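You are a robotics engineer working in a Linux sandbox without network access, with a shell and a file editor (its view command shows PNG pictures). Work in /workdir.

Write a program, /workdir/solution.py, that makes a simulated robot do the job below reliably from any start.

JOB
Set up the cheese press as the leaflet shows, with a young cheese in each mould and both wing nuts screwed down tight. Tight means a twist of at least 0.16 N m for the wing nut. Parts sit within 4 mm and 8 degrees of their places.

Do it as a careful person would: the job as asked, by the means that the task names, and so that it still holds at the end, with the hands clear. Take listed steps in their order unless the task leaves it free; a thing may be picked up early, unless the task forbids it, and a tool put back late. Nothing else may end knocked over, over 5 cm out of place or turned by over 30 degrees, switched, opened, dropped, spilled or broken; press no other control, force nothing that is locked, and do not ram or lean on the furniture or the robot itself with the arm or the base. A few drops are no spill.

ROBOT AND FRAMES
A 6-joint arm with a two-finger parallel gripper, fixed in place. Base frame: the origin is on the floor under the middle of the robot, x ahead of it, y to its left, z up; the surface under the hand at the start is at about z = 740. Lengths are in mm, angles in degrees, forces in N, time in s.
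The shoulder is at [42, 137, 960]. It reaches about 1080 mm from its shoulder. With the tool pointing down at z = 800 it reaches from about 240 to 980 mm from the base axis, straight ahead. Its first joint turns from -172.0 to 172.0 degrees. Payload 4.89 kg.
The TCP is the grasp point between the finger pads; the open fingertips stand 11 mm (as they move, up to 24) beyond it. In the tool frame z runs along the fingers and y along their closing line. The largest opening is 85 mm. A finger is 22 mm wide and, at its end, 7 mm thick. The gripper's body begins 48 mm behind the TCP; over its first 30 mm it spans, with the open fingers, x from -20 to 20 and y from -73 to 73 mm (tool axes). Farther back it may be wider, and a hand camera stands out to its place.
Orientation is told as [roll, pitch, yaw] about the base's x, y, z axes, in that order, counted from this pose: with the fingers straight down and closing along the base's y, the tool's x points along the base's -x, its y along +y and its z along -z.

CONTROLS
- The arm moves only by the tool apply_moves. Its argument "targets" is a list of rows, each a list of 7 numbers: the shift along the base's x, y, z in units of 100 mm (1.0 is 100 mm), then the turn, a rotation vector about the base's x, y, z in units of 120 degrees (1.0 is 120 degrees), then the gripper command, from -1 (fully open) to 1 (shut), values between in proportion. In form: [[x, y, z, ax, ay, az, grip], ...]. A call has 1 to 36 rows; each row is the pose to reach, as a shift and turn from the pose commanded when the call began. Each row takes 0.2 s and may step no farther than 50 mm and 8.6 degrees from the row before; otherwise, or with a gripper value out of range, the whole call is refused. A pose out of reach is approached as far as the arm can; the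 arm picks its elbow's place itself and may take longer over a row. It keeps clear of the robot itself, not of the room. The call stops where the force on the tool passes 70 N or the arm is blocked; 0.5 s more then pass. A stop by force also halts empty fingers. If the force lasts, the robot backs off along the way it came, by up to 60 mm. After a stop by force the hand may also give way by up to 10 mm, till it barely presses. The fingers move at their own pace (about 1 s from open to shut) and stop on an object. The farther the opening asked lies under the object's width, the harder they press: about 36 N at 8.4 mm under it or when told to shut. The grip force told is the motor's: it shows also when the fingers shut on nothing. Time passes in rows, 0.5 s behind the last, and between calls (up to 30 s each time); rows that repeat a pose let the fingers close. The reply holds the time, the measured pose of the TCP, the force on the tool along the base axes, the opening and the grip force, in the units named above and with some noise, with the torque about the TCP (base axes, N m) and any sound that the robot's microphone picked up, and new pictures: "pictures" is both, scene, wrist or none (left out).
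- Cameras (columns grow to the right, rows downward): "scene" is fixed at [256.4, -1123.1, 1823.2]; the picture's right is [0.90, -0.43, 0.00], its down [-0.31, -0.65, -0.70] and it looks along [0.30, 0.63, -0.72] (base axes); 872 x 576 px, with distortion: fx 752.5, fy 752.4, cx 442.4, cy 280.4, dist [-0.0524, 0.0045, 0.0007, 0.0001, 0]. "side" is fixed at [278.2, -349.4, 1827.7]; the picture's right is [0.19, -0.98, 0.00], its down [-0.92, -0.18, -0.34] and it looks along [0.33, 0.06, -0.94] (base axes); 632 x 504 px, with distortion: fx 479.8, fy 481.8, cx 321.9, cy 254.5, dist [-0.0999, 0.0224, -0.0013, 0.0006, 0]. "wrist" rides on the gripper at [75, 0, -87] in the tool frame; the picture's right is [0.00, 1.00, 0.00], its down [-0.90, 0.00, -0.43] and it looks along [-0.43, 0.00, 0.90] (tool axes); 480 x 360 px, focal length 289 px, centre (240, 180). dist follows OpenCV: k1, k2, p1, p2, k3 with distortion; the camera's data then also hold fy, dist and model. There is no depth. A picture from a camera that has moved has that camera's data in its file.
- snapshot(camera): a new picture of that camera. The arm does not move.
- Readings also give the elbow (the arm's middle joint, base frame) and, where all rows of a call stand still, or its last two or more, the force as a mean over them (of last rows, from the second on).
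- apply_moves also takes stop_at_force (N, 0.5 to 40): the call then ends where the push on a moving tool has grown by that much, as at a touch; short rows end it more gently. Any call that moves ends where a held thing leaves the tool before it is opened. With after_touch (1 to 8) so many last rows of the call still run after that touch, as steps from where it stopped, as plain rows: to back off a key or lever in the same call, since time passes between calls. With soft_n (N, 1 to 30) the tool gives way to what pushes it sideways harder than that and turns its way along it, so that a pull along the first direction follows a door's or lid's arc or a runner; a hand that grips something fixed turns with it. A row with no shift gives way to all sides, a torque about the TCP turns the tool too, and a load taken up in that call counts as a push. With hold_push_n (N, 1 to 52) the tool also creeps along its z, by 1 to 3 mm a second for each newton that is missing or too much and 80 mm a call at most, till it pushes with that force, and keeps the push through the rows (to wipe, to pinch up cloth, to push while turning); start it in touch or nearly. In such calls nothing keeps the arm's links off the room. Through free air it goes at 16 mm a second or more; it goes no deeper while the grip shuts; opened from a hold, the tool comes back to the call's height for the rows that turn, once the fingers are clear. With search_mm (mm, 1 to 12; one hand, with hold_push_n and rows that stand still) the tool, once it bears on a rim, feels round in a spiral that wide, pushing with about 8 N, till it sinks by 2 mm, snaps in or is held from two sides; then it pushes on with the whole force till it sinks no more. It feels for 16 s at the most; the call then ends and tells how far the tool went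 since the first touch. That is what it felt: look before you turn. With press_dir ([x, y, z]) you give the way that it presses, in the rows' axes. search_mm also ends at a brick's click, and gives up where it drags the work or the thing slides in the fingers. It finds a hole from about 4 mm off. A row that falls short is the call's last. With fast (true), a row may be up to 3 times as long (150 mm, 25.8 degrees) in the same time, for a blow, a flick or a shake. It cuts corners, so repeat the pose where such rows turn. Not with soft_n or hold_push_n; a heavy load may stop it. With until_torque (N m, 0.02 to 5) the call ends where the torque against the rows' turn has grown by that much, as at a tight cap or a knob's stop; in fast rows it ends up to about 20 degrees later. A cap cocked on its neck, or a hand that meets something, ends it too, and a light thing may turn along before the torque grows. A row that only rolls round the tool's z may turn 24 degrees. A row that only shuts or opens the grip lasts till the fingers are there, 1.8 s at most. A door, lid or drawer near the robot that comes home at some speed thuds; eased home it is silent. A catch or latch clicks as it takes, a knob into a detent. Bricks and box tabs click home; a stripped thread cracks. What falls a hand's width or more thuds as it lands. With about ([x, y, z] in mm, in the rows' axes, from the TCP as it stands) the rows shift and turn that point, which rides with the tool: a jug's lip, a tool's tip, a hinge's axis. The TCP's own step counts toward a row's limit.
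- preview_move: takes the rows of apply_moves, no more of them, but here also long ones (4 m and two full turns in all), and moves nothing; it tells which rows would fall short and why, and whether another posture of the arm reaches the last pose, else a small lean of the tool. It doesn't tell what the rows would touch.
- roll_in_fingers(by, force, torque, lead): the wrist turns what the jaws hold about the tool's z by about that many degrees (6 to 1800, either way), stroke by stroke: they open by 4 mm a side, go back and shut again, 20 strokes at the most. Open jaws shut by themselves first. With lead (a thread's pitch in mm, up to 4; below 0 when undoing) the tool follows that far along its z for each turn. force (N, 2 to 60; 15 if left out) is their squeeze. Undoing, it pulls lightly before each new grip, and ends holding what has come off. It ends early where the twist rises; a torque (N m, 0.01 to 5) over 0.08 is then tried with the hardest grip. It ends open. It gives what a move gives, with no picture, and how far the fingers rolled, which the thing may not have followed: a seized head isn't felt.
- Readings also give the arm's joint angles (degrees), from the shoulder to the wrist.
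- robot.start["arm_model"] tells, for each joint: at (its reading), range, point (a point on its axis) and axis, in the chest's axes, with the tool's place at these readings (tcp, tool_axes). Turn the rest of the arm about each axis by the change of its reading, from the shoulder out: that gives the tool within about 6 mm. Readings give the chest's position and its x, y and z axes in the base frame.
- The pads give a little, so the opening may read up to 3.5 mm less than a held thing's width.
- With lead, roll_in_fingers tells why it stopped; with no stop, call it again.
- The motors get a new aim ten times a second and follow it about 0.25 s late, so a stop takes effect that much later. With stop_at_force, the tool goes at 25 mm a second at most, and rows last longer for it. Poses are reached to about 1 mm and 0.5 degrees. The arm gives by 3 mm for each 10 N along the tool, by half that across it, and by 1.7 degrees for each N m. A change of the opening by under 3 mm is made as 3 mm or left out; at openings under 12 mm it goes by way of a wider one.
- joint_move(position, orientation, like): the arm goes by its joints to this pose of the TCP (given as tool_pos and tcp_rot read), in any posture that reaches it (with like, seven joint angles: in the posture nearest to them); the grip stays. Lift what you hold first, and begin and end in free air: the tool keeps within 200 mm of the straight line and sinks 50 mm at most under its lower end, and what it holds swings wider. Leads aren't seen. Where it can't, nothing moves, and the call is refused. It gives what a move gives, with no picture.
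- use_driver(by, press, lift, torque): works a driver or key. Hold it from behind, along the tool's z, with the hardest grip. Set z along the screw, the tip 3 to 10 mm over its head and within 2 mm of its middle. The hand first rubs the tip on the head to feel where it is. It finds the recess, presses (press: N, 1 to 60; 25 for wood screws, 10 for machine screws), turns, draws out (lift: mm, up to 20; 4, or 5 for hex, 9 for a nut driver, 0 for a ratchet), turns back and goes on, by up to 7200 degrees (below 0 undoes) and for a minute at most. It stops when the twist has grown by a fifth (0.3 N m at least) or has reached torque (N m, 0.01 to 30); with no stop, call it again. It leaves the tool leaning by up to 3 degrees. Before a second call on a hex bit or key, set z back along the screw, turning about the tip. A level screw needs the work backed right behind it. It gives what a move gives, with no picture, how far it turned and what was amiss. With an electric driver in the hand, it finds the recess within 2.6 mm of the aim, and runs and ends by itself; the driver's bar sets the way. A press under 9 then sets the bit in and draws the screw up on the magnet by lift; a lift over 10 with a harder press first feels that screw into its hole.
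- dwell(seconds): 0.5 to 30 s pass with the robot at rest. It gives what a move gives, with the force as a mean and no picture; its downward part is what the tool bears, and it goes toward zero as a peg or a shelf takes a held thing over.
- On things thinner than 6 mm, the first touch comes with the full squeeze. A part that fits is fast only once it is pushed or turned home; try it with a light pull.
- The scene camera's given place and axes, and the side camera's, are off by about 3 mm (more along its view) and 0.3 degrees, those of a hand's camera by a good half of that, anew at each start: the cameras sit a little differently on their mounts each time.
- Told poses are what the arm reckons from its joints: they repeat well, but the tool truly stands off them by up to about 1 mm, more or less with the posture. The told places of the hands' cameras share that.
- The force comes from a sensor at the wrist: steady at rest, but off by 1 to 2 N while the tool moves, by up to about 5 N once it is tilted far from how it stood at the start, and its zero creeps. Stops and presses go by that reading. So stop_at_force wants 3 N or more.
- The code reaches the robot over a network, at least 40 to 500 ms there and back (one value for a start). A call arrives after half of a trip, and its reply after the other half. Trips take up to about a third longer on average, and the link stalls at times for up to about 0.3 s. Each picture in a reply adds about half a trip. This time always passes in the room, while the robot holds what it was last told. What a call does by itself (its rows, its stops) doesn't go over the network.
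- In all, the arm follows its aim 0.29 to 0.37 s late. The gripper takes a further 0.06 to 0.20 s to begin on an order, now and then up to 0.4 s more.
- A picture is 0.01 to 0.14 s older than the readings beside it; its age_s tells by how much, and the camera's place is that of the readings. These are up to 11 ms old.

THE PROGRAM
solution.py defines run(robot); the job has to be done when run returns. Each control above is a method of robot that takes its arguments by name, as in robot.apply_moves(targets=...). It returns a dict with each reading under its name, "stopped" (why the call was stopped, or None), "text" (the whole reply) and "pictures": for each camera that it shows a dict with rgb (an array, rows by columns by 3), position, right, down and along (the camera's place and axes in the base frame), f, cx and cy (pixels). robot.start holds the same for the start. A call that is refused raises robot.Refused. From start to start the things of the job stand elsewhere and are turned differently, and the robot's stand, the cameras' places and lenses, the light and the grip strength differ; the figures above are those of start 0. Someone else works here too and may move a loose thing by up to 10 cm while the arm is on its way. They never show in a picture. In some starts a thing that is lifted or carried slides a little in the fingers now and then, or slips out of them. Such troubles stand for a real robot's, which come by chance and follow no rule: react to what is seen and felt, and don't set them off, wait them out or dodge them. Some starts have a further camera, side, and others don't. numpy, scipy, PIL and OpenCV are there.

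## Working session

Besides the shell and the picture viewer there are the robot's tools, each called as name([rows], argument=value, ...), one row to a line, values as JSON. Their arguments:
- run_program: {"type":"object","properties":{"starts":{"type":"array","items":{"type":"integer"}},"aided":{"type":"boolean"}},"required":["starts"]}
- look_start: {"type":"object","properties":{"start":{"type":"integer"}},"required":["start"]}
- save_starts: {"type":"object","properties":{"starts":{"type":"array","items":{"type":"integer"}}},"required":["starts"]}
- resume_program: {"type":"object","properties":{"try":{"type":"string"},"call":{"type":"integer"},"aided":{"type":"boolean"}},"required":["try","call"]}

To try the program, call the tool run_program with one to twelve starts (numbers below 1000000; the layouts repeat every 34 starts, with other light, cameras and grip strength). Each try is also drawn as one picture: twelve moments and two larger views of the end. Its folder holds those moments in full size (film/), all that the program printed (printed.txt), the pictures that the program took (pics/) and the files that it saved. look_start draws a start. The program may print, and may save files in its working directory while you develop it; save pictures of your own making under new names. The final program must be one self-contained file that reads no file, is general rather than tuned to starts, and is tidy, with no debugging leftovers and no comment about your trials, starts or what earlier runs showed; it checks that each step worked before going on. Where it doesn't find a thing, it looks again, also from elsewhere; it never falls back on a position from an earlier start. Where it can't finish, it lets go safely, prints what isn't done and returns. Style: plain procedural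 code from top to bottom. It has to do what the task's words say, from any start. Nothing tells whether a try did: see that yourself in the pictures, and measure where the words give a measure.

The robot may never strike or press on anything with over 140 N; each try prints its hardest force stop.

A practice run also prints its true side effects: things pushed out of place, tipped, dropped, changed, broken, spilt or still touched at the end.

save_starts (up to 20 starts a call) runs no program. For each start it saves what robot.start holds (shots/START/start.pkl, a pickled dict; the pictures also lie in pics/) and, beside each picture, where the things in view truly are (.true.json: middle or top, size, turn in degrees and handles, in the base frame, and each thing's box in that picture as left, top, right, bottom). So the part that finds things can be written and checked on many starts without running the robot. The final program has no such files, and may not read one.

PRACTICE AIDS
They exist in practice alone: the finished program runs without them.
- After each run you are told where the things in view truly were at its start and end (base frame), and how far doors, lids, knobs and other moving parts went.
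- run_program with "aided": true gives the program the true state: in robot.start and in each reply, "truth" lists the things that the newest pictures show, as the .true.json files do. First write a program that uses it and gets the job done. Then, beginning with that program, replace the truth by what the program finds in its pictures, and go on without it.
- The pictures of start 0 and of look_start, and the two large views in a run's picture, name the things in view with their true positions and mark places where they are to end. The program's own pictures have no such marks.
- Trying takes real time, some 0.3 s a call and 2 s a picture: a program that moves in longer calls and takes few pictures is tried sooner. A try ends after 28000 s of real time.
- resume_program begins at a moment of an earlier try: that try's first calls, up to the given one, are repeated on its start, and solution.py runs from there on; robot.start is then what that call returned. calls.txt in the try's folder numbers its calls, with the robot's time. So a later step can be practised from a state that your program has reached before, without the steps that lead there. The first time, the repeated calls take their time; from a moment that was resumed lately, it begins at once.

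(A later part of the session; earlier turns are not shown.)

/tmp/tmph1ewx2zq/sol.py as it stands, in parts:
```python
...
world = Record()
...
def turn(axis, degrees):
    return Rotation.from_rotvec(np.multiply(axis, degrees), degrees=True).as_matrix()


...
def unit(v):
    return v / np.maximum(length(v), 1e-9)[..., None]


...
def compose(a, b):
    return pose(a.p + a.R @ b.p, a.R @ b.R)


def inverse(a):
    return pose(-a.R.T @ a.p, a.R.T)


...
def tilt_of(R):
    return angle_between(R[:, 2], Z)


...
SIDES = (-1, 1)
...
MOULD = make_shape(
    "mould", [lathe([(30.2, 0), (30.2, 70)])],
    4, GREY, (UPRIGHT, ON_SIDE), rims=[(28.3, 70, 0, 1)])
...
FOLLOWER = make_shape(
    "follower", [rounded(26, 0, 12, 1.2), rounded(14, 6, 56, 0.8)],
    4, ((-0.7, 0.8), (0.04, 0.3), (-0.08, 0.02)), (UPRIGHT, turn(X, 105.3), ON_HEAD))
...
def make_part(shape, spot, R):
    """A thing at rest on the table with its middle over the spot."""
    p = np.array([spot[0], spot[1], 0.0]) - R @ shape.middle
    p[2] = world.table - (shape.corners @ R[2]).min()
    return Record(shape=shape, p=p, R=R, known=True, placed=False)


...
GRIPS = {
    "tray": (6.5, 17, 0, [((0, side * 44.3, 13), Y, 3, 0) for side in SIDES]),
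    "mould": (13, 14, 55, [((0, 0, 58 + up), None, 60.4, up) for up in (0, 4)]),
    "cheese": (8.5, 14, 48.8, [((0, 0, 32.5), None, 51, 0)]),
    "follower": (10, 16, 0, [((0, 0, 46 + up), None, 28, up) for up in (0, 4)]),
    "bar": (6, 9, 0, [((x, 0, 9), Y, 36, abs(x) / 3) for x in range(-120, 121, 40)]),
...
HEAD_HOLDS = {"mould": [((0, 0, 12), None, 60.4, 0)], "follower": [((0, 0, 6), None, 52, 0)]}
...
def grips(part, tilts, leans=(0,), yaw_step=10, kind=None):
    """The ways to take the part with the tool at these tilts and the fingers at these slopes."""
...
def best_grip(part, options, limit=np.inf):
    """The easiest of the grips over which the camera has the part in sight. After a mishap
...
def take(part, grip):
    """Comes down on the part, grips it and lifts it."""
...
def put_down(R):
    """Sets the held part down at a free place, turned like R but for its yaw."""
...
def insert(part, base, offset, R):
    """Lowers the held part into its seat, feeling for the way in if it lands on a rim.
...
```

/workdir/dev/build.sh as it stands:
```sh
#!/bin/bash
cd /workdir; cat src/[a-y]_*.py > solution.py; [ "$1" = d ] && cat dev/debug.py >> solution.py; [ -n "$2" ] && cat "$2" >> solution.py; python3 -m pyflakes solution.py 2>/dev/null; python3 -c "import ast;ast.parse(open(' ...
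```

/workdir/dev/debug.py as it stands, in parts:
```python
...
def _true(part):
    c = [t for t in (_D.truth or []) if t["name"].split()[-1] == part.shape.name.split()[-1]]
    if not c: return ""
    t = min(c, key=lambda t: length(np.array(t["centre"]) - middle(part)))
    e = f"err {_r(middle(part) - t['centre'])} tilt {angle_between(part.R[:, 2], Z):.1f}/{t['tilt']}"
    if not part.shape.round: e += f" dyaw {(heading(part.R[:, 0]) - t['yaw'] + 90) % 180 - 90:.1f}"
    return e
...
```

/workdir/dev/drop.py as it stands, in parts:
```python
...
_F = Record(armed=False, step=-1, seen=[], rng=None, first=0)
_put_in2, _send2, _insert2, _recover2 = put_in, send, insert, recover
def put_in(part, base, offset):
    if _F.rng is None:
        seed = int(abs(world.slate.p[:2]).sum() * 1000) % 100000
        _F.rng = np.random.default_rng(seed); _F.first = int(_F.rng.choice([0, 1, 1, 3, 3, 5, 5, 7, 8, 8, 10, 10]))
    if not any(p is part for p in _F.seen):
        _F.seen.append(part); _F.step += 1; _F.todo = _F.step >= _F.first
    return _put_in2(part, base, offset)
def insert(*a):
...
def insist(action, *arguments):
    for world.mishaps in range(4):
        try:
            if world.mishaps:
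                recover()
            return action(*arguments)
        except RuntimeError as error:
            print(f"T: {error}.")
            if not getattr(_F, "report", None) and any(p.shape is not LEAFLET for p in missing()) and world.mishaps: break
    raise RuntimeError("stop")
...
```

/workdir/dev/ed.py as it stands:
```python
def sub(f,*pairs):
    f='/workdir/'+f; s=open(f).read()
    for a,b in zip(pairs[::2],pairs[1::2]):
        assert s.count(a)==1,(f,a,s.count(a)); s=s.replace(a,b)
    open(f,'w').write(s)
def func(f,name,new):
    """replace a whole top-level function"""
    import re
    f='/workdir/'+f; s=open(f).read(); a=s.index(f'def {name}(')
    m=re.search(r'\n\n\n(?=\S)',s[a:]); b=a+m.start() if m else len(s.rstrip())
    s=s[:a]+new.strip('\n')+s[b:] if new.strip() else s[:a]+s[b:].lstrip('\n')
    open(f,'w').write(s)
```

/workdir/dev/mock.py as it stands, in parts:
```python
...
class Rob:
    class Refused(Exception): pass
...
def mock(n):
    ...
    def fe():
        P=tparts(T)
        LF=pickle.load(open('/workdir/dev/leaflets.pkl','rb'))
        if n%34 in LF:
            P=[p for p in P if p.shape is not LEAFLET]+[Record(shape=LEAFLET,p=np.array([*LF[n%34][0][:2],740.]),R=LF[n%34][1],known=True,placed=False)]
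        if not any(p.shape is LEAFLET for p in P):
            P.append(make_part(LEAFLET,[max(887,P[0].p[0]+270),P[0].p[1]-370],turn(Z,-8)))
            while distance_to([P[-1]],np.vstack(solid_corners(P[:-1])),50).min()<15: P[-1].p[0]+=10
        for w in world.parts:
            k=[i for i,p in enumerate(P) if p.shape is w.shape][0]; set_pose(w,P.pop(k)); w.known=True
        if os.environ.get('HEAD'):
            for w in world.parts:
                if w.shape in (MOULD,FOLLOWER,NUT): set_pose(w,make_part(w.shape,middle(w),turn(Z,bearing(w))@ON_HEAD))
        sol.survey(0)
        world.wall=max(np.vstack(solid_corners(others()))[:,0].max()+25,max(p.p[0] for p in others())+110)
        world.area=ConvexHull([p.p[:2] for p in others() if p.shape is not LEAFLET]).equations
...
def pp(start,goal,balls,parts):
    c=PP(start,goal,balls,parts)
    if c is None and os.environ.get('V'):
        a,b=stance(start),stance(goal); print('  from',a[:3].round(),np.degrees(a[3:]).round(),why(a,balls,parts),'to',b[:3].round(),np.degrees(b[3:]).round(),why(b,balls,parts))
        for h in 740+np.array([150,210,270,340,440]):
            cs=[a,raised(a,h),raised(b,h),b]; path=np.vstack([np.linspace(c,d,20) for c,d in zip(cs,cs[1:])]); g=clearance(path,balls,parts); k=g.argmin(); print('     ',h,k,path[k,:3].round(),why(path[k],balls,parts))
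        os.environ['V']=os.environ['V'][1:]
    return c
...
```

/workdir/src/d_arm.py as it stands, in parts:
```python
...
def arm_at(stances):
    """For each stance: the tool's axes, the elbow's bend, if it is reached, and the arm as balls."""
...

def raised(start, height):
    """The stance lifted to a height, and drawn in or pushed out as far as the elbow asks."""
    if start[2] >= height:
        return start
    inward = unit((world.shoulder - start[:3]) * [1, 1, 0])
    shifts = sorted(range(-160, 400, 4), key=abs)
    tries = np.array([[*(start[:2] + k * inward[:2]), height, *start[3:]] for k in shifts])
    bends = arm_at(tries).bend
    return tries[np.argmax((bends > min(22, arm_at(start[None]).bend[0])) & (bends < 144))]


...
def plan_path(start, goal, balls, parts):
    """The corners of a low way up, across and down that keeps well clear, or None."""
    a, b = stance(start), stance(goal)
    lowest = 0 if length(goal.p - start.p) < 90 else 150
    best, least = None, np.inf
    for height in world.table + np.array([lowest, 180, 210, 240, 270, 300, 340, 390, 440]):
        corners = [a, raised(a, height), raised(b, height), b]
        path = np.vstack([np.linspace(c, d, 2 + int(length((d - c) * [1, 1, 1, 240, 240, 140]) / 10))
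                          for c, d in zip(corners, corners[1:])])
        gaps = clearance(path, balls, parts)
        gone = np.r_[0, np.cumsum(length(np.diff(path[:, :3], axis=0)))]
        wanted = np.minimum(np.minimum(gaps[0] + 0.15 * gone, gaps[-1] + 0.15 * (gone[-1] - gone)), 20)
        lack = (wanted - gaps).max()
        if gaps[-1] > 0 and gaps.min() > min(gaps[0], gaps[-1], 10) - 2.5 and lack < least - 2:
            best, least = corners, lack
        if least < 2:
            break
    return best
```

```bash
cd /workdir; cat > /tmp/e.py <<'E'
import sys; sys.path.insert(0,'/workdir/dev')
from ed import *
sub('src/d_arm.py','def raised(start, height):','def raised(start, height, spare_bend):',
'(bends > min(22, arm_at(start[None]).bend[0])) &','(bends > min(22, arm_at(start[None]).bend[0]) + spare_bend) &',
'''    for height in world.table + np.array([lowest, 180, 210, 240, 270, 300, 340, 390, 440]):
        corners = [a, raised(a, height), raised(b, height), b]''','''    for spare_bend, height in product((0, 35), world.table + np.array([lowest, 180, 210, 240, 270, 300, 340, 390, 440])):
        if least < 2 or (best and spare_bend):
            break
        corners = [a, raised(a, height, spare_bend), raised(b, height, spare_bend), b]''',
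'''        if least < 2:
            break
    return best''','''    return best''')
sub('dev/mock.py','raised(a,h),raised(b,h)','raised(a,h,0),raised(b,h,0)')
E
python3 /tmp/e.py; cd dev; export OMP_NUM_THREADS=1; (timeout 560 python3 mock.py 13 18 22 25 29 30 > m1.txt 2>&1 &) ; HEAD=1 timeout 560 python3 mock.py 4 9 33 13 18 22 25 29 30 > m2.txt 2>&1; sleep 5; grep -c . m1.txt m2.txt; grep -h '!!' m1.txt m2.txt | sed -E 's/ [a-z]*:-?[0-9]+L[^ ]*//g' | cut -c1-400; cat m1.txt | cut -c1-400
```

```text
m1.txt:6
m2.txt:9
18 sim 821s calls 342 pics 153 cpu 9 DRAG wing nut [-10.  23.   0.] c30 DRAG wing nut [-6. 24.  0.] c36 DRAG wing nut [ -0. -25.   0.] c37 DRAG wing nut [ 0. 25.  0.] c30 DRAG wing nut [ -0. -25.   0.] c37 DRAG wing nut [ 0. 25.  0.] c30 DRAG wing nut [ -0. -25.   0.] c37 !!make_ready wing nut: the wing nut cannot be made ready   DRAG wing nut [-24.   6.   0.] c37 DRAG wing nut [-25.   0.   0.] c1
22 sim 722s calls 293 pics 131 cpu 16 !!make_ready follower: no way to grip the follower     !!put_in follower: no way to grip the follower
30 sim 638s calls 262 pics 118 cpu 10 !!make_ready mould: no way to grip the mould      !!put_in mould: no way to grip the mould !!put_in cheese: no room to put the cheese in !!put_in follower: no room to put the follower in
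13 sim 570s calls 230 pics 100 cpu 9 bar:-16L0>0/w36/c6/g17 ower:36L0>0/w28/c14/g14 ring:-52L0>0/w20/c21/g3  nut:20L0>90/w19/c33/g9  nut:30L0>0/w44/c12/g4  nut:30L0>0/w44/c12/g18
18 sim 538s calls 217 pics 94 cpu 9 ould:-16L0>0/w60/c6/g30 ower:-58L0>0/w28/c23/g5  nut:-24L5>90/w44/c47/g4  nut:0L0>32/w44/c19/g11  nut:30L0>0/w44/c12/g10 bar:0L0>0/w36/c0/g4
22 sim 539s calls 216 pics 95 cpu 15 bar:-20L0>0/w36/c8/g13 ower:-60L10>0/w28/c58/g1 [8s] ring:28L0>0/w20/c11/g27  nut:0L0>32/w44/c19/g11  nut:30L0>0/w44/c12/g8
25 sim 528s calls 215 pics 94 cpu 12 ould:-24L0>0/w60/c10/g28 ring:-8L0>0/w20/c3/g16  nut:30L0>0/w44/c12/g18 ring:-16L0>0/w20/c6/g14  nut:30L0>0/w44/c12/g18
29 sim 522s calls 212 pics 92 cpu 6 DRAG bar [-23. -10.   0.] c19 bar:0L5>0/w36/c15/g16 eese:16L0>0/w51/c6/g30  nut:30L0>0/w44/c12/g18  nut:0L0>32/w44/c19/g17
30 sim 538s calls 217 pics 94 cpu 9 ould:-24L25>0/w4/c85/g13 ower:20L0>0/w28/c8/g23  nut:-20L0>90/w44/c8/g4  nut:30L0>0/w44/c12/g18  nut:0L0>32/w44/c19/g17
```

```bash
cd /workdir; sed -i 's/for world.mishaps in range(4):/for world.mishaps in range(6):/' dev/drop.py; python3 - <<'E'
s=open('/workdir/dev/drop.py').read()
s=s.replace('_F.first = int(_F.rng.choice([0, 1, 1, 3, 3, 5, 5, 7, 8, 8, 10, 10]))','_F.first = 1')
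s=s.replace('    return _put_in2(part, base, offset)','    if _F.step > 3: raise world.robot.Refused("enough")\n    if _F.step == 3: _F.todo = False\n    return _put_in2(part, base, offset)')
open('/workdir/dev/drop2.py','w').write(s)
E
dev/build.sh d dev/drop2.py
```

```text
1688 solution.py
```

run_program(starts=[5,14,0,3,8,11,16,19], aided=true)

```text
start 5: the program ran to its end; ended at 506 s after 235 calls; force stops 0; side effects: none; picture: runs/028_start5/film.png
truly, at the start (base frame, mm): cheese press slate middle [673.0, 250.0, 834.0], turned -90.0 degrees; whey tray middle [434.0, 336.0, 750.0], turned -2.0 degrees; cheese mould middle [764.0, 482.0, 775.0], turned -70.0 degrees; young cheese middle [492.0, 636.0, 760.0], turned 34.0 degrees; beech follower middle [426.0, 460.0, 768.0], turned 81.0 degrees; press spring middle [561.0, 256.0, 756.0], turned 145.0 degrees; cheese mould middle [461.0, 136.0, 775.0], turned -32.0 degrees; young cheese middle [629.0, 21.0, 760.0], turned 60.0 degrees; beech follower middle [509.0, -116.0, 768.0], turned 159.0 degrees; press spring middle [630.0, -114.0, 756.0], turned -112.0 degrees; oak press bar middle [850.0, 418.0, 748.0], turned -90.0 degrees; wing nut middle [661.0, 584.0, 749.0], turned 25.0 degrees; wing nut middle [720.0, -65.0, 749.0], turned 69.0 degrees
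truly, at the end (base frame, mm): cheese press slate middle [673.0, 250.0, 834.0], turned -90.0 degrees; whey tray middle [673.0, 250.0, 776.0], turned -90.0 degrees; cheese mould middle [673.0, 294.0, 805.0], turned -60.0 degrees; young cheese middle [492.0, 636.0, 760.0], turned 34.0 degrees; beech follower middle [426.0, 460.0, 768.0], turned 81.0 degrees; press spring middle [561.0, 256.0, 756.0], turned 145.0 degrees; cheese mould middle [672.0, 205.0, 805.0], turned -10.0 degrees; young cheese middle [672.0, 293.0, 794.0], turned 81.0 degrees; beech follower middle [509.0, -116.0, 768.0], turned 159.0 degrees; press spring middle [630.0, -114.0, 756.0], turned -112.0 degrees; oak press bar middle [850.0, 418.0, 748.0], turned -90.0 degrees; wing nut middle [563.0, 505.0, 751.0], turned 57.0 degrees; wing nut middle [494.0, 19.0, 751.0], turned 147.0 degrees
DROP mould step 1 call 93 at [44.0, -1.0, 270.0]
T: the mould has left the fingers.
  truth [([45.0, -1.0, 65.0], 0), ([-114.0, 212.0, 35.0], 0)] missing ['mould']
DROP mould step 2 call 158 at [-45.0, 1.0, 109.0]
T: the mould has left the fingers.
  truth [([45.0, -1.0, 65.0], 0), ([-45.0, 1.0, 65.0], 0)] missing ['mould']
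Gave up: enough. Not done: put a cheese in a mould; set a follower on a cheese; measure the rods; lay the bar on the followers; slip a spring over a rod; start a wing nut on a rod; screw a wing nut down tight.
sim 505.8 cpu 74

start 14: the program ran to its end; ended at 315 s after 155 calls; force stops 0; side effects: none; picture: runs/028_start14/film.png
truly, at the start (base frame, mm): cheese press slate middle [684.0, -6.0, 834.0], turned -86.0 degrees; whey tray middle [471.0, -71.0, 750.0], turned 4.0 degrees; cheese mould middle [516.0, 233.0, 775.0], turned 56.0 degrees; young cheese middle [686.0, 362.0, 760.0], turned 71.0 degrees; beech follower middle [539.0, 113.0, 768.0], turned 88.0 degrees; press spring middle [910.0, 136.0, 756.0], turned 160.0 degrees; cheese mould middle [552.0, -217.0, 775.0], turned -30.0 degrees; young cheese middle [666.0, -467.0, 760.0], turned -93.0 degrees; beech follower middle [608.0, -339.0, 768.0], turned 63.0 degrees; press spring middle [480.0, -344.0, 756.0], turned -173.0 degrees; oak press bar middle [799.0, -48.0, 748.0], turned -92.0 degrees; wing nut middle [435.0, 51.0, 749.0], turned 100.0 degrees; wing nut middle [918.0, -28.0, 749.0], turned 175.0 degrees
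truly, at the end (base frame, mm): cheese press slate middle [684.0, -6.0, 834.0], turned -86.0 degrees; whey tray middle [684.0, -5.0, 776.0], turned 94.0 degrees; cheese mould middle [516.0, 233.0, 775.0], turned 56.0 degrees; young cheese middle [686.0, 362.0, 760.0], turned 71.0 degrees; beech follower middle [539.0, 113.0, 768.0], turned 88.0 degrees; press spring middle [910.0, 136.0, 756.0], turned 160.0 degrees; cheese mould middle [676.0, 5.0, 806.0], turned -11.0 degrees; young cheese middle [666.0, -467.0, 760.0], turned -93.0 degrees; beech follower middle [608.0, -339.0, 768.0], turned 63.0 degrees; press spring middle [480.0, -344.0, 756.0], turned -173.0 degrees; oak press bar middle [799.0, -48.0, 748.0], turned -92.0 degrees; wing nut middle [659.0, 245.0, 751.0], turned -127.0 degrees; wing nut middle [909.0, 56.0, 751.0], turned -129.0 degrees
T: the wing nut has shifted.
DROP mould step 1 call 96 at [-51.0, 5.0, 241.0]
T: the mould has left the fingers.
  truth [([249.0, 152.0, 35.0], 0), ([11.0, 7.0, 66.0], 90)] missing ['mould']
T: the mould does not sit in its place.
Gave up: stop. Not done: stand a mould in the tray; put a cheese in a mould; set a follower on a cheese; measure the rods; lay the bar on the followers; slip a spring over a rod; start a wing nut on a rod; screw a wing nut down tight.
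sim 314.4 cpu 46

start 0: the program ran to its end; ended at 348 s after 177 calls; force stops 0; side effects: press mould2 on the floor; picture: runs/028_start0/film.png
truly, at the start (base frame, mm): cheese press slate middle [581.0, -173.0, 834.0], turned -97.0 degrees; whey tray middle [635.0, 123.0, 750.0], turned -119.0 degrees; cheese mould middle [388.0, 3.0, 775.0], turned 64.0 degrees; young cheese middle [893.0, 26.0, 760.0], turned -47.0 degrees; beech follower middle [462.0, 140.0, 768.0], turned -154.0 degrees; press spring middle [421.0, -122.0, 756.0], turned 176.0 degrees; cheese mould middle [534.0, -489.0, 775.0], turned -130.0 degrees; young cheese middle [596.0, -595.0, 760.0], turned 113.0 degrees; beech follower middle [432.0, -317.0, 768.0], turned -32.0 degrees; press spring middle [631.0, -418.0, 756.0], turned -22.0 degrees; oak press bar middle [741.0, -268.0, 748.0], turned -105.0 degrees; wing nut middle [755.0, -56.0, 749.0], turned -19.0 degrees; wing nut middle [530.0, -394.0, 749.0], turned 63.0 degrees
truly, at the end (base frame, mm): cheese press slate middle [581.0, -173.0, 834.0], turned -97.0 degrees; whey tray middle [581.0, -173.0, 776.0], turned -97.0 degrees; cheese mould middle [388.0, 3.0, 775.0], turned 64.0 degrees; young cheese middle [893.0, 26.0, 760.0], turned -47.0 degrees; beech follower middle [462.0, 140.0, 768.0], turned -154.0 degrees; press spring middle [421.0, -122.0, 756.0], turned 176.0 degrees; cheese mould middle [337.0, -200.0, 35.0], turned -137.0 degrees; young cheese middle [596.0, -595.0, 760.0], turned 113.0 degrees; beech follower middle [432.0, -317.0, 768.0], turned -32.0 degrees; press spring middle [631.0, -418.0, 756.0], turned -22.0 degrees; oak press bar middle [741.0, -268.0, 748.0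], turned -105.0 degrees; wing nut middle [753.0, 37.0, 751.0], turned 12.0 degrees; wing nut middle [457.0, -374.0, 751.0], turned -145.0 degrees
DROP mould step 1 call 118 at [-91.0, 1.0, 271.0]
T: the mould has left the fingers.
  truth [([151.0, 214.0, 35.0], 0), ([-55.0, 241.0, -705.0], 0)] missing ['mould']
T: the mould does not sit in its place.
Gave up: stop. Not done: stand a mould in the tray; put a cheese in a mould; set a follower on a cheese; measure the rods; lay the bar on the followers; slip a spring over a rod; start a wing nut on a rod; screw a wing nut down tight.
sim 347.5 cpu 49

start 3: the program ran to its end; ended at 514 s after 229 calls; force stops 0; side effects: none; picture: runs/028_start3/film.png
truly, at the start (base frame, mm): cheese press slate middle [725.0, 315.0, 834.0], turned -86.0 degrees; whey tray middle [501.0, 260.0, 750.0], turned 18.0 degrees; cheese mould middle [945.0, 489.0, 775.0], turned -28.0 degrees; young cheese middle [523.0, 490.0, 760.0], turned 122.0 degrees; beech follower middle [615.0, 524.0, 768.0], turned -8.0 degrees; press spring middle [606.0, 435.0, 756.0], turned -102.0 degrees; cheese mould middle [593.0, 40.0, 775.0], turned 6.0 degrees; young cheese middle [703.0, -20.0, 760.0], turned -2.0 degrees; beech follower middle [510.0, -18.0, 768.0], turned -96.0 degrees; press spring middle [925.0, 285.0, 756.0], turned -21.0 degrees; oak press bar middle [838.0, 300.0, 748.0], turned -90.0 degrees; wing nut middle [574.0, 628.0, 749.0], turned -79.0 degrees; wing nut middle [709.0, 93.0, 749.0], turned 6.0 degrees
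truly, at the end (base frame, mm): cheese press slate middle [725.0, 315.0, 834.0], turned -86.0 degrees; whey tray middle [726.0, 314.0, 776.0], turned 94.0 degrees; cheese mould middle [728.0, 270.0, 805.0], turned -5.0 degrees; young cheese middle [523.0, 490.0, 760.0], turned 122.0 degrees; beech follower middle [615.0, 524.0, 768.0], turned -8.0 degrees; press spring middle [606.0, 435.0, 756.0], turned -102.0 degrees; cheese mould middle [569.0, 190.0, 770.0], turned -88.0 degrees; young cheese middle [703.0, -20.0, 760.0], turned -2.0 degrees; beech follower middle [510.0, -18.0, 768.0], turned -96.0 degrees; press spring middle [925.0, 285.0, 756.0], turned -21.0 degrees; oak press bar middle [838.0, 300.0, 748.0], turned -90.0 degrees; wing nut middle [724.0, 540.0, 751.0], turned 39.0 degrees; wing nut middle [757.0, 82.0, 751.0], turned -140.0 degrees
T: the mould is not where it was.
T: the tray has left the fingers.
DROP mould step 1 call 140 at [-46.0, -0.0, 181.0]
T: the mould has left the fingers.
  truth [([-45.0, 0.0, 65.0], 0), ([-264.0, 152.0, 35.0], 0)] missing ['mould']
DROP mould step 2 call 205 at [-71.0, 56.0, 181.0]
T: the mould has left the fingers.
  truth [([-45.0, 0.0, 65.0], 0), ([-109.0, 157.0, 30.0], 90)] missing []
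T: the mould has left the fingers.
Gave up: stop. Not done: stand a mould in the tray; put a cheese in a mould; set a follower on a cheese; measure the rods; lay the bar on the followers; slip a spring over a rod; start a wing nut on a rod; screw a wing nut down tight.
sim 513.2 cpu 57

start 8: the program ran to its end; ended at 572 s after 313 calls; force stops 0; side effects: none; picture: runs/028_start8/film.png
truly, at the start (base frame, mm): cheese press slate middle [723.0, 250.0, 834.0], turned -90.0 degrees; whey tray middle [466.0, 213.0, 750.0], turned 6.0 degrees; cheese mould middle [588.0, 409.0, 775.0], turned -126.0 degrees; young cheese middle [791.0, 468.0, 760.0], turned 0.0 degrees; beech follower middle [581.0, 563.0, 768.0], turned -142.0 degrees; press spring middle [881.0, 238.0, 756.0], turned 59.0 degrees; cheese mould middle [689.0, -8.0, 775.0], turned 99.0 degrees; young cheese middle [808.0, -31.0, 760.0], turned -86.0 degrees; beech follower middle [598.0, 29.0, 768.0], turned -178.0 degrees; press spring middle [604.0, 139.0, 756.0], turned -151.0 degrees; oak press bar middle [827.0, 240.0, 748.0], turned -91.0 degrees; wing nut middle [902.0, 414.0, 749.0], turned 39.0 degrees; wing nut middle [601.0, -37.0, 749.0], turned 176.0 degrees
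truly, at the end (base frame, mm): cheese press slate middle [723.0, 250.0, 834.0], turned -90.0 degrees; whey tray middle [723.0, 251.0, 776.0], turned -89.0 degrees; cheese mould middle [723.0, 296.0, 805.0], turned -160.0 degrees; young cheese middle [791.0, 468.0, 760.0], turned 0.0 degrees; beech follower middle [581.0, 563.0, 768.0], turned -142.0 degrees; press spring middle [881.0, 238.0, 756.0], turned 59.0 degrees; cheese mould middle [723.0, 206.0, 805.0], turned 139.0 degrees; young cheese middle [723.0, 297.0, 794.0], turned -55.0 degrees; beech follower middle [598.0, 29.0, 768.0], turned -178.0 degrees; press spring middle [604.0, 139.0, 756.0], turned -151.0 degrees; oak press bar middle [827.0, 240.0, 748.0], turned -91.0 degrees; wing nut middle [518.0, 332.0, 751.0], turned 54.0 degrees; wing nut middle [546.0, 98.0, 751.0], turned 146.0 degrees
T: the mould is not where it was.
DROP mould step 1 call 155 at [45.0, 1.0, 180.0]
T: the mould has left the fingers.
  truth [([46.0, -0.0, 65.0], 0), ([-258.0, 34.0, 35.0], 0)] missing ['mould']
DROP mould step 2 call 220 at [-130.0, 13.0, 271.0]
T: the mould has left the fingers.
  truth [([46.0, -0.0, 65.0], 0), ([-224.0, -62.0, 31.0], 90)] missing []
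Gave up: enough. Not done: put a cheese in a mould; set a follower on a cheese; measure the rods; lay the bar on the followers; slip a spring over a rod; start a wing nut on a rod; screw a wing nut down tight.
sim 572.0 cpu 60

start 11: the program ran to its end; ended at 392 s after 206 calls; force stops 0; side effects: none; picture: runs/028_start11/film.png
truly, at the start (base frame, mm): cheese press slate middle [734.0, 266.0, 834.0], turned -92.0 degrees; whey tray middle [529.0, 203.0, 750.0], turned -145.0 degrees; cheese mould middle [918.0, 571.0, 775.0], turned -168.0 degrees; young cheese middle [640.0, 682.0, 760.0], turned -5.0 degrees; beech follower middle [560.0, 350.0, 768.0], turned -50.0 degrees; press spring middle [725.0, 443.0, 756.0], turned -29.0 degrees; cheese mould middle [631.0, 22.0, 775.0], turned -150.0 degrees; young cheese middle [468.0, -12.0, 760.0], turned 143.0 degrees; beech follower middle [838.0, -55.0, 768.0], turned 168.0 degrees; press spring middle [772.0, -87.0, 756.0], turned -36.0 degrees; oak press bar middle [858.0, 306.0, 748.0], turned -87.0 degrees; wing nut middle [814.0, 527.0, 749.0], turned -118.0 degrees; wing nut middle [764.0, 48.0, 749.0], turned 155.0 degrees
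truly, at the end (base frame, mm): cheese press slate middle [734.0, 266.0, 834.0], turned -92.0 degrees; whey tray middle [734.0, 265.0, 776.0], turned -91.0 degrees; cheese mould middle [723.0, 242.0, 811.0], turned -170.0 degrees; young cheese middle [640.0, 682.0, 760.0], turned -5.0 degrees; beech follower middle [560.0, 350.0, 768.0], turned -50.0 degrees; press spring middle [725.0, 443.0, 756.0], turned -29.0 degrees; cheese mould middle [631.0, 22.0, 775.0], turned -150.0 degrees; young cheese middle [468.0, -12.0, 760.0], turned 143.0 degrees; beech follower middle [838.0, -55.0, 768.0], turned 168.0 degrees; press spring middle [772.0, -87.0, 756.0], turned -36.0 degrees; oak press bar middle [858.0, 306.0, 748.0], turned -87.0 degrees; wing nut middle [534.0, 67.0, 751.0], turned -29.0 degrees; wing nut middle [759.0, 39.0, 751.0], turned 156.0 degrees
T: the mould has left the fingers.
T: the tray has left the fingers.
DROP mould step 1 call 147 at [-33.0, 6.0, 121.0]
T: the mould has left the fingers.
  truth [([-24.0, 10.0, 71.0], 0), ([-247.0, 94.0, 35.0], 0)] missing ['mould']
T: the mould does not sit in its place.
Gave up: stop. Not done: stand a mould in the tray; put a cheese in a mould; set a follower on a cheese; measure the rods; lay the bar on the followers; slip a spring over a rod; start a wing nut on a rod; screw a wing nut down tight.
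sim 391.7 cpu 53

start 16: the program ran to its end; ended at 550 s after 248 calls; force stops 0; side effects: none; picture: runs/028_start16/film.png
truly, at the start (base frame, mm): cheese press slate middle [739.0, 170.0, 834.0], turned -88.0 degrees; whey tray middle [460.0, 215.0, 750.0], turned 32.0 degrees; cheese mould middle [925.0, 394.0, 775.0], turned 149.0 degrees; young cheese middle [640.0, 509.0, 760.0], turned -120.0 degrees; beech follower middle [798.0, 430.0, 768.0], turned 131.0 degrees; press spring middle [488.0, 396.0, 756.0], turned 148.0 degrees; cheese mould middle [772.0, -222.0, 775.0], turned 117.0 degrees; young cheese middle [560.0, 22.0, 760.0], turned 126.0 degrees; beech follower middle [918.0, 230.0, 768.0], turned -34.0 degrees; press spring middle [551.0, -43.0, 756.0], turned -59.0 degrees; oak press bar middle [838.0, 200.0, 748.0], turned -90.0 degrees; wing nut middle [545.0, 508.0, 749.0], turned 147.0 degrees; wing nut middle [831.0, -53.0, 749.0], turned -90.0 degrees
truly, at the end (base frame, mm): cheese press slate middle [739.0, 170.0, 834.0], turned -88.0 degrees; whey tray middle [739.0, 169.0, 776.0], turned 92.0 degrees; cheese mould middle [738.0, 214.0, 805.0], turned 13.0 degrees; young cheese middle [743.0, 123.0, 794.0], turned -148.0 degrees; beech follower middle [798.0, 430.0, 768.0], turned 131.0 degrees; press spring middle [488.0, 396.0, 756.0], turned 148.0 degrees; cheese mould middle [742.0, 124.0, 805.0], turned -62.0 degrees; young cheese middle [560.0, 22.0, 760.0], turned 126.0 degrees; beech follower middle [918.0, 230.0, 768.0], turned -34.0 degrees; press spring middle [551.0, -43.0, 756.0], turned -59.0 degrees; oak press bar middle [838.0, 200.0, 748.0], turned -90.0 degrees; wing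 nut middle [580.0, 140.0, 751.0], turned 120.0 degrees; wing nut middle [738.0, -81.0, 751.0], turned -46.0 degrees
DROP mould step 1 call 110 at [-89.0, -4.0, 271.0]
T: the mould has left the fingers.
  truth [([204.0, 144.0, 35.0], 0), ([-469.0, -83.0, 28.0], 90)] missing []
DROP mould step 2 call 172 at [76.0, 29.0, 241.0]
T: the mould has left the fingers.
  truth [([62.0, 179.0, 29.0], 90), ([-47.0, -1.0, 64.0], 0)] missing []
T: the mould lies otherwise than it seemed.
Gave up: enough. Not done: put a cheese in a mould; set a follower on a cheese; measure the rods; lay the bar on the followers; slip a spring over a rod; start a wing nut on a rod; screw a wing nut down tight.
sim 549.2 cpu 36

start 19: the program ran to its end; ended at 491 s after 256 calls; force stops 0; side effects: none; picture: runs/028_start19/film.png
truly, at the start (base frame, mm): cheese press slate middle [682.0, 379.0, 834.0], turned -96.0 degrees; whey tray middle [506.0, 456.0, 750.0], turned 99.0 degrees; cheese mould middle [583.0, 623.0, 775.0], turned -81.0 degrees; young cheese middle [763.0, 746.0, 760.0], turned 141.0 degrees; beech follower middle [718.0, 603.0, 768.0], turned -60.0 degrees; press spring middle [575.0, 733.0, 756.0], turned 9.0 degrees; cheese mould middle [617.0, 127.0, 775.0], turned 93.0 degrees; young cheese middle [454.0, 118.0, 760.0], turned -53.0 degrees; beech follower middle [517.0, 300.0, 768.0], turned -16.0 degrees; press spring middle [717.0, 184.0, 756.0], turned 117.0 degrees; oak press bar middle [792.0, 448.0, 748.0], turned 89.0 degrees; wing nut middle [478.0, 665.0, 749.0], turned 56.0 degrees; wing nut middle [559.0, 219.0, 749.0], turned -127.0 degrees
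truly, at the end (base frame, mm): cheese press slate middle [682.0, 379.0, 834.0], turned -96.0 degrees; whey tray middle [681.0, 379.0, 776.0], turned 85.0 degrees; cheese mould middle [707.0, 394.0, 810.0], turned -127.0 degrees; young cheese middle [482.0, 204.0, 760.0], turned 111.0 degrees; beech follower middle [718.0, 603.0, 768.0], turned -60.0 degrees; press spring middle [575.0, 733.0, 756.0], turned 9.0 degrees; cheese mould middle [678.0, 334.0, 805.0], turned -154.0 degrees; young cheese middle [454.0, 118.0, 760.0], turned -53.0 degrees; beech follower middle [517.0, 300.0, 768.0], turned -16.0 degrees; press spring middle [728.0, 180.0, 756.0], turned 117.0 degrees; oak press bar middle [792.0, 448.0, 748.0], turned 89.0 degrees; wing nut middle [507.0, 604.0, 751.0], turned 58.0 degrees; wing nut middle [579.0, 188.0, 751.0], turned 10.0 degrees
T: the wing nut lies otherwise than it seemed.
DROP mould step 1 call 162 at [-130.0, 16.0, 271.0]
T: the mould has left the fingers.
  truth [([233.0, 122.0, 35.0], 0), ([-178.0, -21.0, 36.0], 0)] missing []
DROP mould step 2 call 197 at [57.0, 9.0, 270.0]
T: the mould has left the fingers.
  truth [([17.0, -24.0, 71.0], 68), ([-45.0, -1.0, 66.0], 0)] missing ['mould']
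T: the mould does not sit in its place.
Gave up: stop. Not done: stand a mould in the tray; put a cheese in a mould; set a follower on a cheese; measure the rods; lay the bar on the followers; slip a spring over a rod; start a wing nut on a rod; screw a wing nut down tight.
sim 490.7 cpu 55
```

```bash
cd /workdir; grep -n -E "detect|!!|^recover|^search|^take|^put_" runs/028_start3/log.txt | tail -16 | cut -c1-170; tail -n +$(grep -n '^take mould' runs/028_start3/log.txt | tail -1 | cut -d: -f1) runs/028_start3/log.txt | head -40 | cut -c1-200
```

```text
311:  detect mould []
312:  detect mould []
325:  detect mould []
326:  detect mould []
327:put_in mould tray  cpu 52
351:put_in mould tray  cpu 54
352:take mould tilt0 c0 cpu 54
370:!! insert the mould has left the fingers
371:!! put_in the mould has left the fingers
372:recover cpu 54
382:  detect mould [([540.9, 193.0, 769.9], 92, 90)]
383:put_in mould tray  cpu 57
384:take mould tilt0 c0 cpu 57
401:put_down  cpu 57
403:!! put_down the mould has left the fingers
404:!! put_in the mould has left the fingers
take mould tilt0 c0 cpu 57
    215 t487.2 n2 [685.2, 234.4, 990.0] [0.0, 0.1, 83.9] F [0.0, -0.1, -0.1] T 0.0 w 74.4 0.0 
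    216 t492.1 n19 [599.4, 194.0, 840.5] [0.2, -0.1, 1.7] F [0.2, -0.5, 0.3] T 0.01 w 74.4 0.1 
    217 LOOK 80
  fit mould v1 [4.0, 4.0, 0, 0, 0, 8] s=0.89 moved [0.1, 0.0, 0.0] [-0.0, -0.0, -0.1] at [540.9, 193.1, 769.9] err [-0.1, 0.0, -0.1] tilt 90.0/90
  fit mould v1 [4.0, 4.0, 0, 0, 0, 8] s=0.89 moved [0.1, 0.0, 0.0] [-0.0, -0.0, -0.1] at [540.9, 193.1, 769.9] err [-0.1, 0.0, -0.1] tilt 90.0/90
  fit mould v1 [4.0, 4.0, 0, 0, 0, 8] s=0.89 moved [0.1, 0.0, 0.0] [0.0, 0.0, -0.1] at [540.9, 193.1, 769.9] err [-0.1, 0.0, -0.1] tilt 90.0/90
  fit mould v1 [4.0, 4.0, 0, 0, 0, 8] s=0.89 moved [0.1, 0.0, 0.0] [0.0, 0.0, -0.1] at [540.9, 193.1, 769.9] err [-0.1, 0.0, -0.1] tilt 90.0/90
    218 t494.3 n3 [598.4, 194.7, 821.4] [-0.1, 0.3, 1.2] F [0.5, -0.4, 0.2] T 0.01 w 74.4 0.1 
    219 t497.9 n13 stop_=5 [599.6, 194.6, 776.1] [-0.1, 0.3, 1.2] F [-0.5, -0.1, 0.4] T 0.0 w 74.4 0.1 
  lower short 0.0
    220 LOOK 81
  fit mould v1 [1.5, 1.5, 0, 0, 0, 8] s=0.69 moved [0.2, -0.2, 0.0] [-0.0, 0.0, 0.4] at [541.1, 192.7, 769.9] err [0.1, -0.2, -0.1] tilt 90.0/90
    221 t500.5 n2 [599.6, 194.6, 776.2] [-0.1, 0.3, 1.2] F [-0.4, -0.3, 0.5] T 0.01 w 59.2 17.5 
    222 LOOK 82
  fit mould v1 [1, 0.5, 0.1, 6, 0.3, 1] s=0.84 moved [-0.2, 0.2, 0.0] [2.4, -0.1, -0.6] at [540.9, 193.2, 769.8] err [-0.1, -0.0, -0.1] tilt 89.8/90
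    223 t502.6 n3 [599.5, 194.7, 806.1] [-0.1, 0.3, 1.2] F [0.2, -0.4, -0.7] T 0.0 w 59.2 18.4 
put_down  cpu 57
    224 t504.1 n3 [573.8, 190.4, 801.2] [-2.4, 0.4, 1.7] F [0.1, -0.4, -0.1] T 0.01 w 55.7 0.1 stopped in row 3: the held thing left the tool; the commanded pose is now the measured one
!! put_down the mould has left the fingers
!! put_in the mould has left the fingers
    225 t506.0 n2 [573.9, 190.4, 801.2] [-2.4, 0.5, 1.7] F [0.3, -0.4, 0.0] T 0.0 w 74.8 0.2 
    226 t508.0 n5 [573.9, 190.3, 866.2] [-2.4, 0.5, 1.7] F [0.0, -0.5, -0.8] T -0.01 w 74.8 0.0 
    227 t511.6 n13 [420.2, 94.9, 1129.4] [0.0, 0.1, 0.0] F [0.1, 0.0, 0.0] T 0.0 w 74.8 0.1 
    228 t513.2 n2 [420.2, 94.9, 1129.4] [0.0, 0.1, 0.0] F [-0.1, -0.3, -0.1] T 0.0 w 85.1 0.0 
    229 LOOK 83
```

```bash
cd /workdir; python3 - <<'E'
import glob,re,collections
C=collections.Counter(); n=0
for d in sorted(glob.glob('runs/02[0-8]_start*')):
    try: txt=open(d+'/log.txt').read().split('\n'); pr=open(d+'/printed.txt').read().split('\n')
    except: continue
    n+=1
    drops=[int(re.search(r'call (\d+)',l).group(1)) for l in pr if l.startswith('DROP')]
    last=[]
    for i,l in enumerate(txt):
        m=re.match(r'\s+(\d+) t([\d.]+) n(\d+)',l)
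        if m: last.append((int(m.group(1)),float(m.group(2)),l))
        if l.startswith('!!') and 'left the fingers' in l and not txt[i-1].startswith('!!'):
            if any(abs(last[-1][0]-c)<3 for c in drops): continue
            # time since grip
            j=max(k for k in range(i) if txt[k].startswith('take'))
            calls=[re.match(r'\s+(\d+) t([\d.]+) n(\d+).*?(\[.*?\])',t) for t in txt[j:i]]; calls=[c for c in calls if c]
            zs=[eval(c.group(4)) for c in calls]; k=min(range(len(zs)),key=lambda k:zs[k][2])
            import numpy as np
            print(d[5:],l[3:40].split(' has')[0],'dt',round(float(calls[-1].group(2))-float(calls[k].group(2)),1),'moved',np.round(np.subtract(zs[-1],zs[k])).tolist())
print(n)
E
```

```text
022_start47 take the wing nut dt 4.0 moved [0.0, 0.0, 30.0]
022_start47 insert the cheese dt 9.9 moved [151.0, 315.0, 134.0]
022_start52 take the mould dt 3.9 moved [-0.0, 0.0, 30.0]
022_start56 insert the spring dt 7.9 moved [2.0, -1.0, 172.0]
022_start64 take the follower dt 5.3 moved [0.0, 0.0, 30.0]
022_start64 take the bar dt 5.3 moved [1.0, -0.0, 30.0]
022_start74 take the mould dt 3.9 moved [-0.0, 0.0, 30.0]
022_start95 insert the cheese dt 10.4 moved [-0.0, 0.0, 187.0]
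023_start121 insert the cheese dt 10.3 moved [219.0, 290.0, 135.0]
023_start121 take the spring dt 4.3 moved [0.0, -0.0, 30.0]
023_start125 take the spring dt 4.0 moved [-1.0, 0.0, 30.0]
023_start130 insert the mould dt 5.8 moved [0.0, -0.0, 227.0]
023_start130 insert the spring dt 6.4 moved [4.0, 2.0, 201.0]
023_start52 put_down the follower dt 10.7 moved [-284.0, -467.0, 165.0]
023_start93 insert the mould dt 7.1 moved [-66.0, 123.0, 235.0]
023_start95 take the follower dt 3.0 moved [-0.0, 0.0, 30.0]
024_start140 insert the cheese dt 9.8 moved [13.0, -179.0, 225.0]
024_start141 take the mould dt 3.7 moved [1.0, 0.0, 29.0]
024_start141 insert the cheese dt 8.3 moved [0.0, 0.0, 224.0]
024_start143 take the spring dt 4.7 moved [0.0, 0.0, 30.0]
024_start93 put_down the mould dt 10.2 moved [-277.0, -301.0, 26.0]
026_start183 put_down the wing nut dt 5.5 moved [0.0, 0.0, 113.0]
026_start183 insert the cheese dt 8.0 moved [159.0, 228.0, 224.0]
026_start195 insert the tray dt 8.0 moved [96.0, -44.0, 210.0]
027_start14 take the cheese dt 3.9 moved [0.0, 0.0, 30.0]
027_start2 put_down the cheese dt 7.2 moved [-216.0, -200.0, 106.0]
027_start20 take the spring dt 4.3 moved [0.0, 0.0, 30.0]
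027_start5 insert the mould dt 7.8 moved [-14.0, -15.0, 236.0]
027_start5 take the mould dt 4.8 moved [0.0, -0.0, 30.0]
028_start11 put_down the mould dt 5.4 moved [-3.0, -2.0, 82.0]
028_start11 take the tray dt 3.4 moved [-0.0, -0.0, 30.0]
028_start3 insert the tray dt 7.1 moved [-0.0, 0.0, 204.0]
028_start3 put_down the mould dt 6.2 moved [-26.0, -4.0, 25.0]
73
```

```bash
cd /workdir; cat > dev/head.py <<'E'

# ---- practice harness: stands moulds and followers on their heads first
_H = Record(done=[])
_make_ready3, _put_in3 = make_ready, put_in
def _tip(part, target, kind=None):
    options = []
    for grip, side in product(grips(part, (-60, 30), kind=kind), SIDES):
        swing = turn(unit(grip.tool.R[:, 1] * [1, 1, 0]), side * (tilt_of(part.R) - target))
        place = make_part(part.shape, part.p, swing @ part.R)
        after = compose(place, compose(inverse(part), grip.tool))
        if abs(tilt_of(place.R) - target) < 3 and -78 < np.degrees(np.arctan2(-after.R[2, 0], -after.R[2, 2])) < 37:
            options.append(Record(**{**vars(grip), "release": place.R}))
    take(part, best_grip(part, options)); put_down(world.grip.release)
def make_ready(part):
    if part.shape in (MOULD, FOLLOWER) and not any(p.shape is part.shape for p in _H.done):
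        _make_ready3(part); _H.done.append(part)
        _tip(part, 90)
        _tip(part, 180 if part.shape is MOULD else 170, (*GRIPS[part.shape.name][:3], HEAD_HOLDS[part.shape.name]))
        print("tipped", part.shape.name, _true(part))
        part.known = False
        raise RuntimeError("forget")
    return _make_ready3(part)
def put_in(*a): raise world.robot.Refused("enough")
E
dev/build.sh d dev/head.py
```

```text
1662 solution.py
```

run_program(starts=[5,14,20], aided=true)

```text
start 5: the program ran to its end; ended at 348 s after 173 calls; force stops 0; side effects: none; picture: runs/029_start5/film.png
truly, at the start (base frame, mm): cheese press slate middle [673.0, 250.0, 834.0], turned -90.0 degrees; whey tray middle [434.0, 336.0, 750.0], turned -2.0 degrees; cheese mould middle [764.0, 482.0, 775.0], turned -70.0 degrees; young cheese middle [492.0, 636.0, 760.0], turned 34.0 degrees; beech follower middle [426.0, 460.0, 768.0], turned 81.0 degrees; press spring middle [561.0, 256.0, 756.0], turned 145.0 degrees; cheese mould middle [461.0, 136.0, 775.0], turned -32.0 degrees; young cheese middle [629.0, 21.0, 760.0], turned 60.0 degrees; beech follower middle [509.0, -116.0, 768.0], turned 159.0 degrees; press spring middle [630.0, -114.0, 756.0], turned -112.0 degrees; oak press bar middle [850.0, 418.0, 748.0], turned -90.0 degrees; wing nut middle [661.0, 584.0, 749.0], turned 25.0 degrees; wing nut middle [720.0, -65.0, 749.0], turned 69.0 degrees
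truly, at the end (base frame, mm): cheese press slate middle [673.0, 250.0, 834.0], turned -90.0 degrees; whey tray middle [434.0, 336.0, 750.0], turned -2.0 degrees; cheese mould middle [553.0, 497.0, 775.0], turned -126.0 degrees; young cheese middle [492.0, 636.0, 760.0], turned 34.0 degrees; beech follower middle [446.0, 471.0, 768.0], turned 129.0 degrees; press spring middle [561.0, 256.0, 756.0], turned 145.0 degrees; cheese mould middle [461.0, 136.0, 775.0], turned -32.0 degrees; young cheese middle [629.0, 21.0, 760.0], turned 60.0 degrees; beech follower middle [509.0, -116.0, 768.0], turned 159.0 degrees; press spring middle [630.0, -114.0, 756.0], turned -112.0 degrees; oak press bar middle [850.0, 418.0, 748.0], turned -90.0 degrees; wing nut middle [689.0, 508.0, 751.0], turned 44.0 degrees; wing nut middle [494.0, 19.0, 751.0], turned 147.0 degrees
Trouble: the mould has left the fingers.
Trouble: the mould lies otherwise than it seemed.
Trouble: the follower is not where it was.
Gave up: enough. Not done: put the tray on the slate; stand a mould in the tray; put a cheese in a mould; set a follower on a cheese; measure the rods; lay the bar on the followers; slip a spring over a rod; start a wing nut on a rod; screw a wing nut down tight.
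sim 347.8 cpu 17

start 14: the program ran to its end; ended at 342 s after 184 calls; force stops 0; side effects: none; picture: runs/029_start14/film.png
truly, at the start (base frame, mm): cheese press slate middle [684.0, -6.0, 834.0], turned -86.0 degrees; whey tray middle [471.0, -71.0, 750.0], turned 4.0 degrees; cheese mould middle [516.0, 233.0, 775.0], turned 56.0 degrees; young cheese middle [686.0, 362.0, 760.0], turned 71.0 degrees; beech follower middle [539.0, 113.0, 768.0], turned 88.0 degrees; press spring middle [910.0, 136.0, 756.0], turned 160.0 degrees; cheese mould middle [552.0, -217.0, 775.0], turned -30.0 degrees; young cheese middle [666.0, -467.0, 760.0], turned -93.0 degrees; beech follower middle [608.0, -339.0, 768.0], turned 63.0 degrees; press spring middle [480.0, -344.0, 756.0], turned -173.0 degrees; oak press bar middle [799.0, -48.0, 748.0], turned -92.0 degrees; wing nut middle [435.0, 51.0, 749.0], turned 100.0 degrees; wing nut middle [918.0, -28.0, 749.0], turned 175.0 degrees
truly, at the end (base frame, mm): cheese press slate middle [684.0, -6.0, 834.0], turned -86.0 degrees; whey tray middle [471.0, -71.0, 750.0], turned 4.0 degrees; cheese mould middle [609.0, 245.0, 775.0], turned -176.0 degrees; young cheese middle [686.0, 362.0, 760.0], turned 71.0 degrees; beech follower middle [539.0, 113.0, 768.0], turned 88.0 degrees; press spring middle [910.0, 136.0, 756.0], turned 160.0 degrees; cheese mould middle [552.0, -217.0, 775.0], turned -30.0 degrees; young cheese middle [666.0, -467.0, 760.0], turned -93.0 degrees; beech follower middle [627.0, -331.0, 768.0], turned 119.0 degrees; press spring middle [480.0, -344.0, 756.0], turned -173.0 degrees; oak press bar middle [799.0, -48.0, 748.0], turned -92.0 degrees; wing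 nut middle [684.0, -231.0, 751.0], turned -155.0 degrees; wing nut middle [759.0, 244.0, 751.0], turned -153.0 degrees
tipped mould err [-0.3, 0.5, 0.2] tilt 180.0/180
Trouble: forget.
Trouble: the follower is not where it was.
Gave up: enough. Not done: put the tray on the slate; stand a mould in the tray; put a cheese in a mould; set a follower on a cheese; measure the rods; lay the bar on the followers; slip a spring over a rod; start a wing nut on a rod; screw a wing nut down tight.
sim 341.8 cpu 17

start 20: the program ran to its end; ended at 395 s after 200 calls; force stops 0; side effects: none; picture: runs/029_start20/film.png
truly, at the start (base frame, mm): cheese press slate middle [673.0, 350.0, 834.0], turned -90.0 degrees; whey tray middle [455.0, 444.0, 750.0], turned -105.0 degrees; cheese mould middle [452.0, 615.0, 775.0], turned 152.0 degrees; young cheese middle [638.0, 670.0, 760.0], turned 82.0 degrees; beech follower middle [895.0, 557.0, 768.0], turned -68.0 degrees; press spring middle [614.0, 576.0, 756.0], turned -154.0 degrees; cheese mould middle [413.0, 268.0, 775.0], turned 142.0 degrees; young cheese middle [681.0, 135.0, 760.0], turned -105.0 degrees; beech follower middle [498.0, 18.0, 768.0], turned 169.0 degrees; press spring middle [566.0, 35.0, 756.0], turned 48.0 degrees; oak press bar middle [911.0, 314.0, 748.0], turned -145.0 degrees; wing nut middle [565.0, 346.0, 749.0], turned 101.0 degrees; wing nut middle [677.0, 61.0, 749.0], turned -79.0 degrees; cheese press leaflet middle [887.0, -14.0, 873.0], turned -91.0 degrees
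truly, at the end (base frame, mm): cheese press slate middle [673.0, 350.0, 834.0], turned -90.0 degrees; whey tray middle [455.0, 444.0, 750.0], turned -105.0 degrees; cheese mould middle [452.0, 615.0, 775.0], turned 152.0 degrees; young cheese middle [638.0, 670.0, 760.0], turned 82.0 degrees; beech follower middle [548.0, 150.0, 768.0], turned -71.0 degrees; press spring middle [614.0, 576.0, 756.0], turned -154.0 degrees; cheese mould middle [447.0, 225.0, 775.0], turned 171.0 degrees; young cheese middle [681.0, 135.0, 760.0], turned -105.0 degrees; beech follower middle [498.0, 18.0, 768.0], turned 169.0 degrees; press spring middle [566.0, 35.0, 756.0], turned 48.0 degrees; oak press bar middle [911.0, 314.0, 748.0], turned -145.0 degrees; wing nut middle [548.0, 301.0, 751.0], turned 11.0 degrees; wing nut middle [623.0, 75.0, 751.0], turned -141.0 degrees
tipped mould 
Trouble: forget.
Trouble: the follower is not where it was.
Gave up: enough. Not done: put the tray on the slate; stand a mould in the tray; put a cheese in a mould; set a follower on a cheese; measure the rods; lay the bar on the followers; slip a spring over a rod; start a wing nut on a rod; screw a wing nut down tight.
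sim 394.7 cpu 21
```

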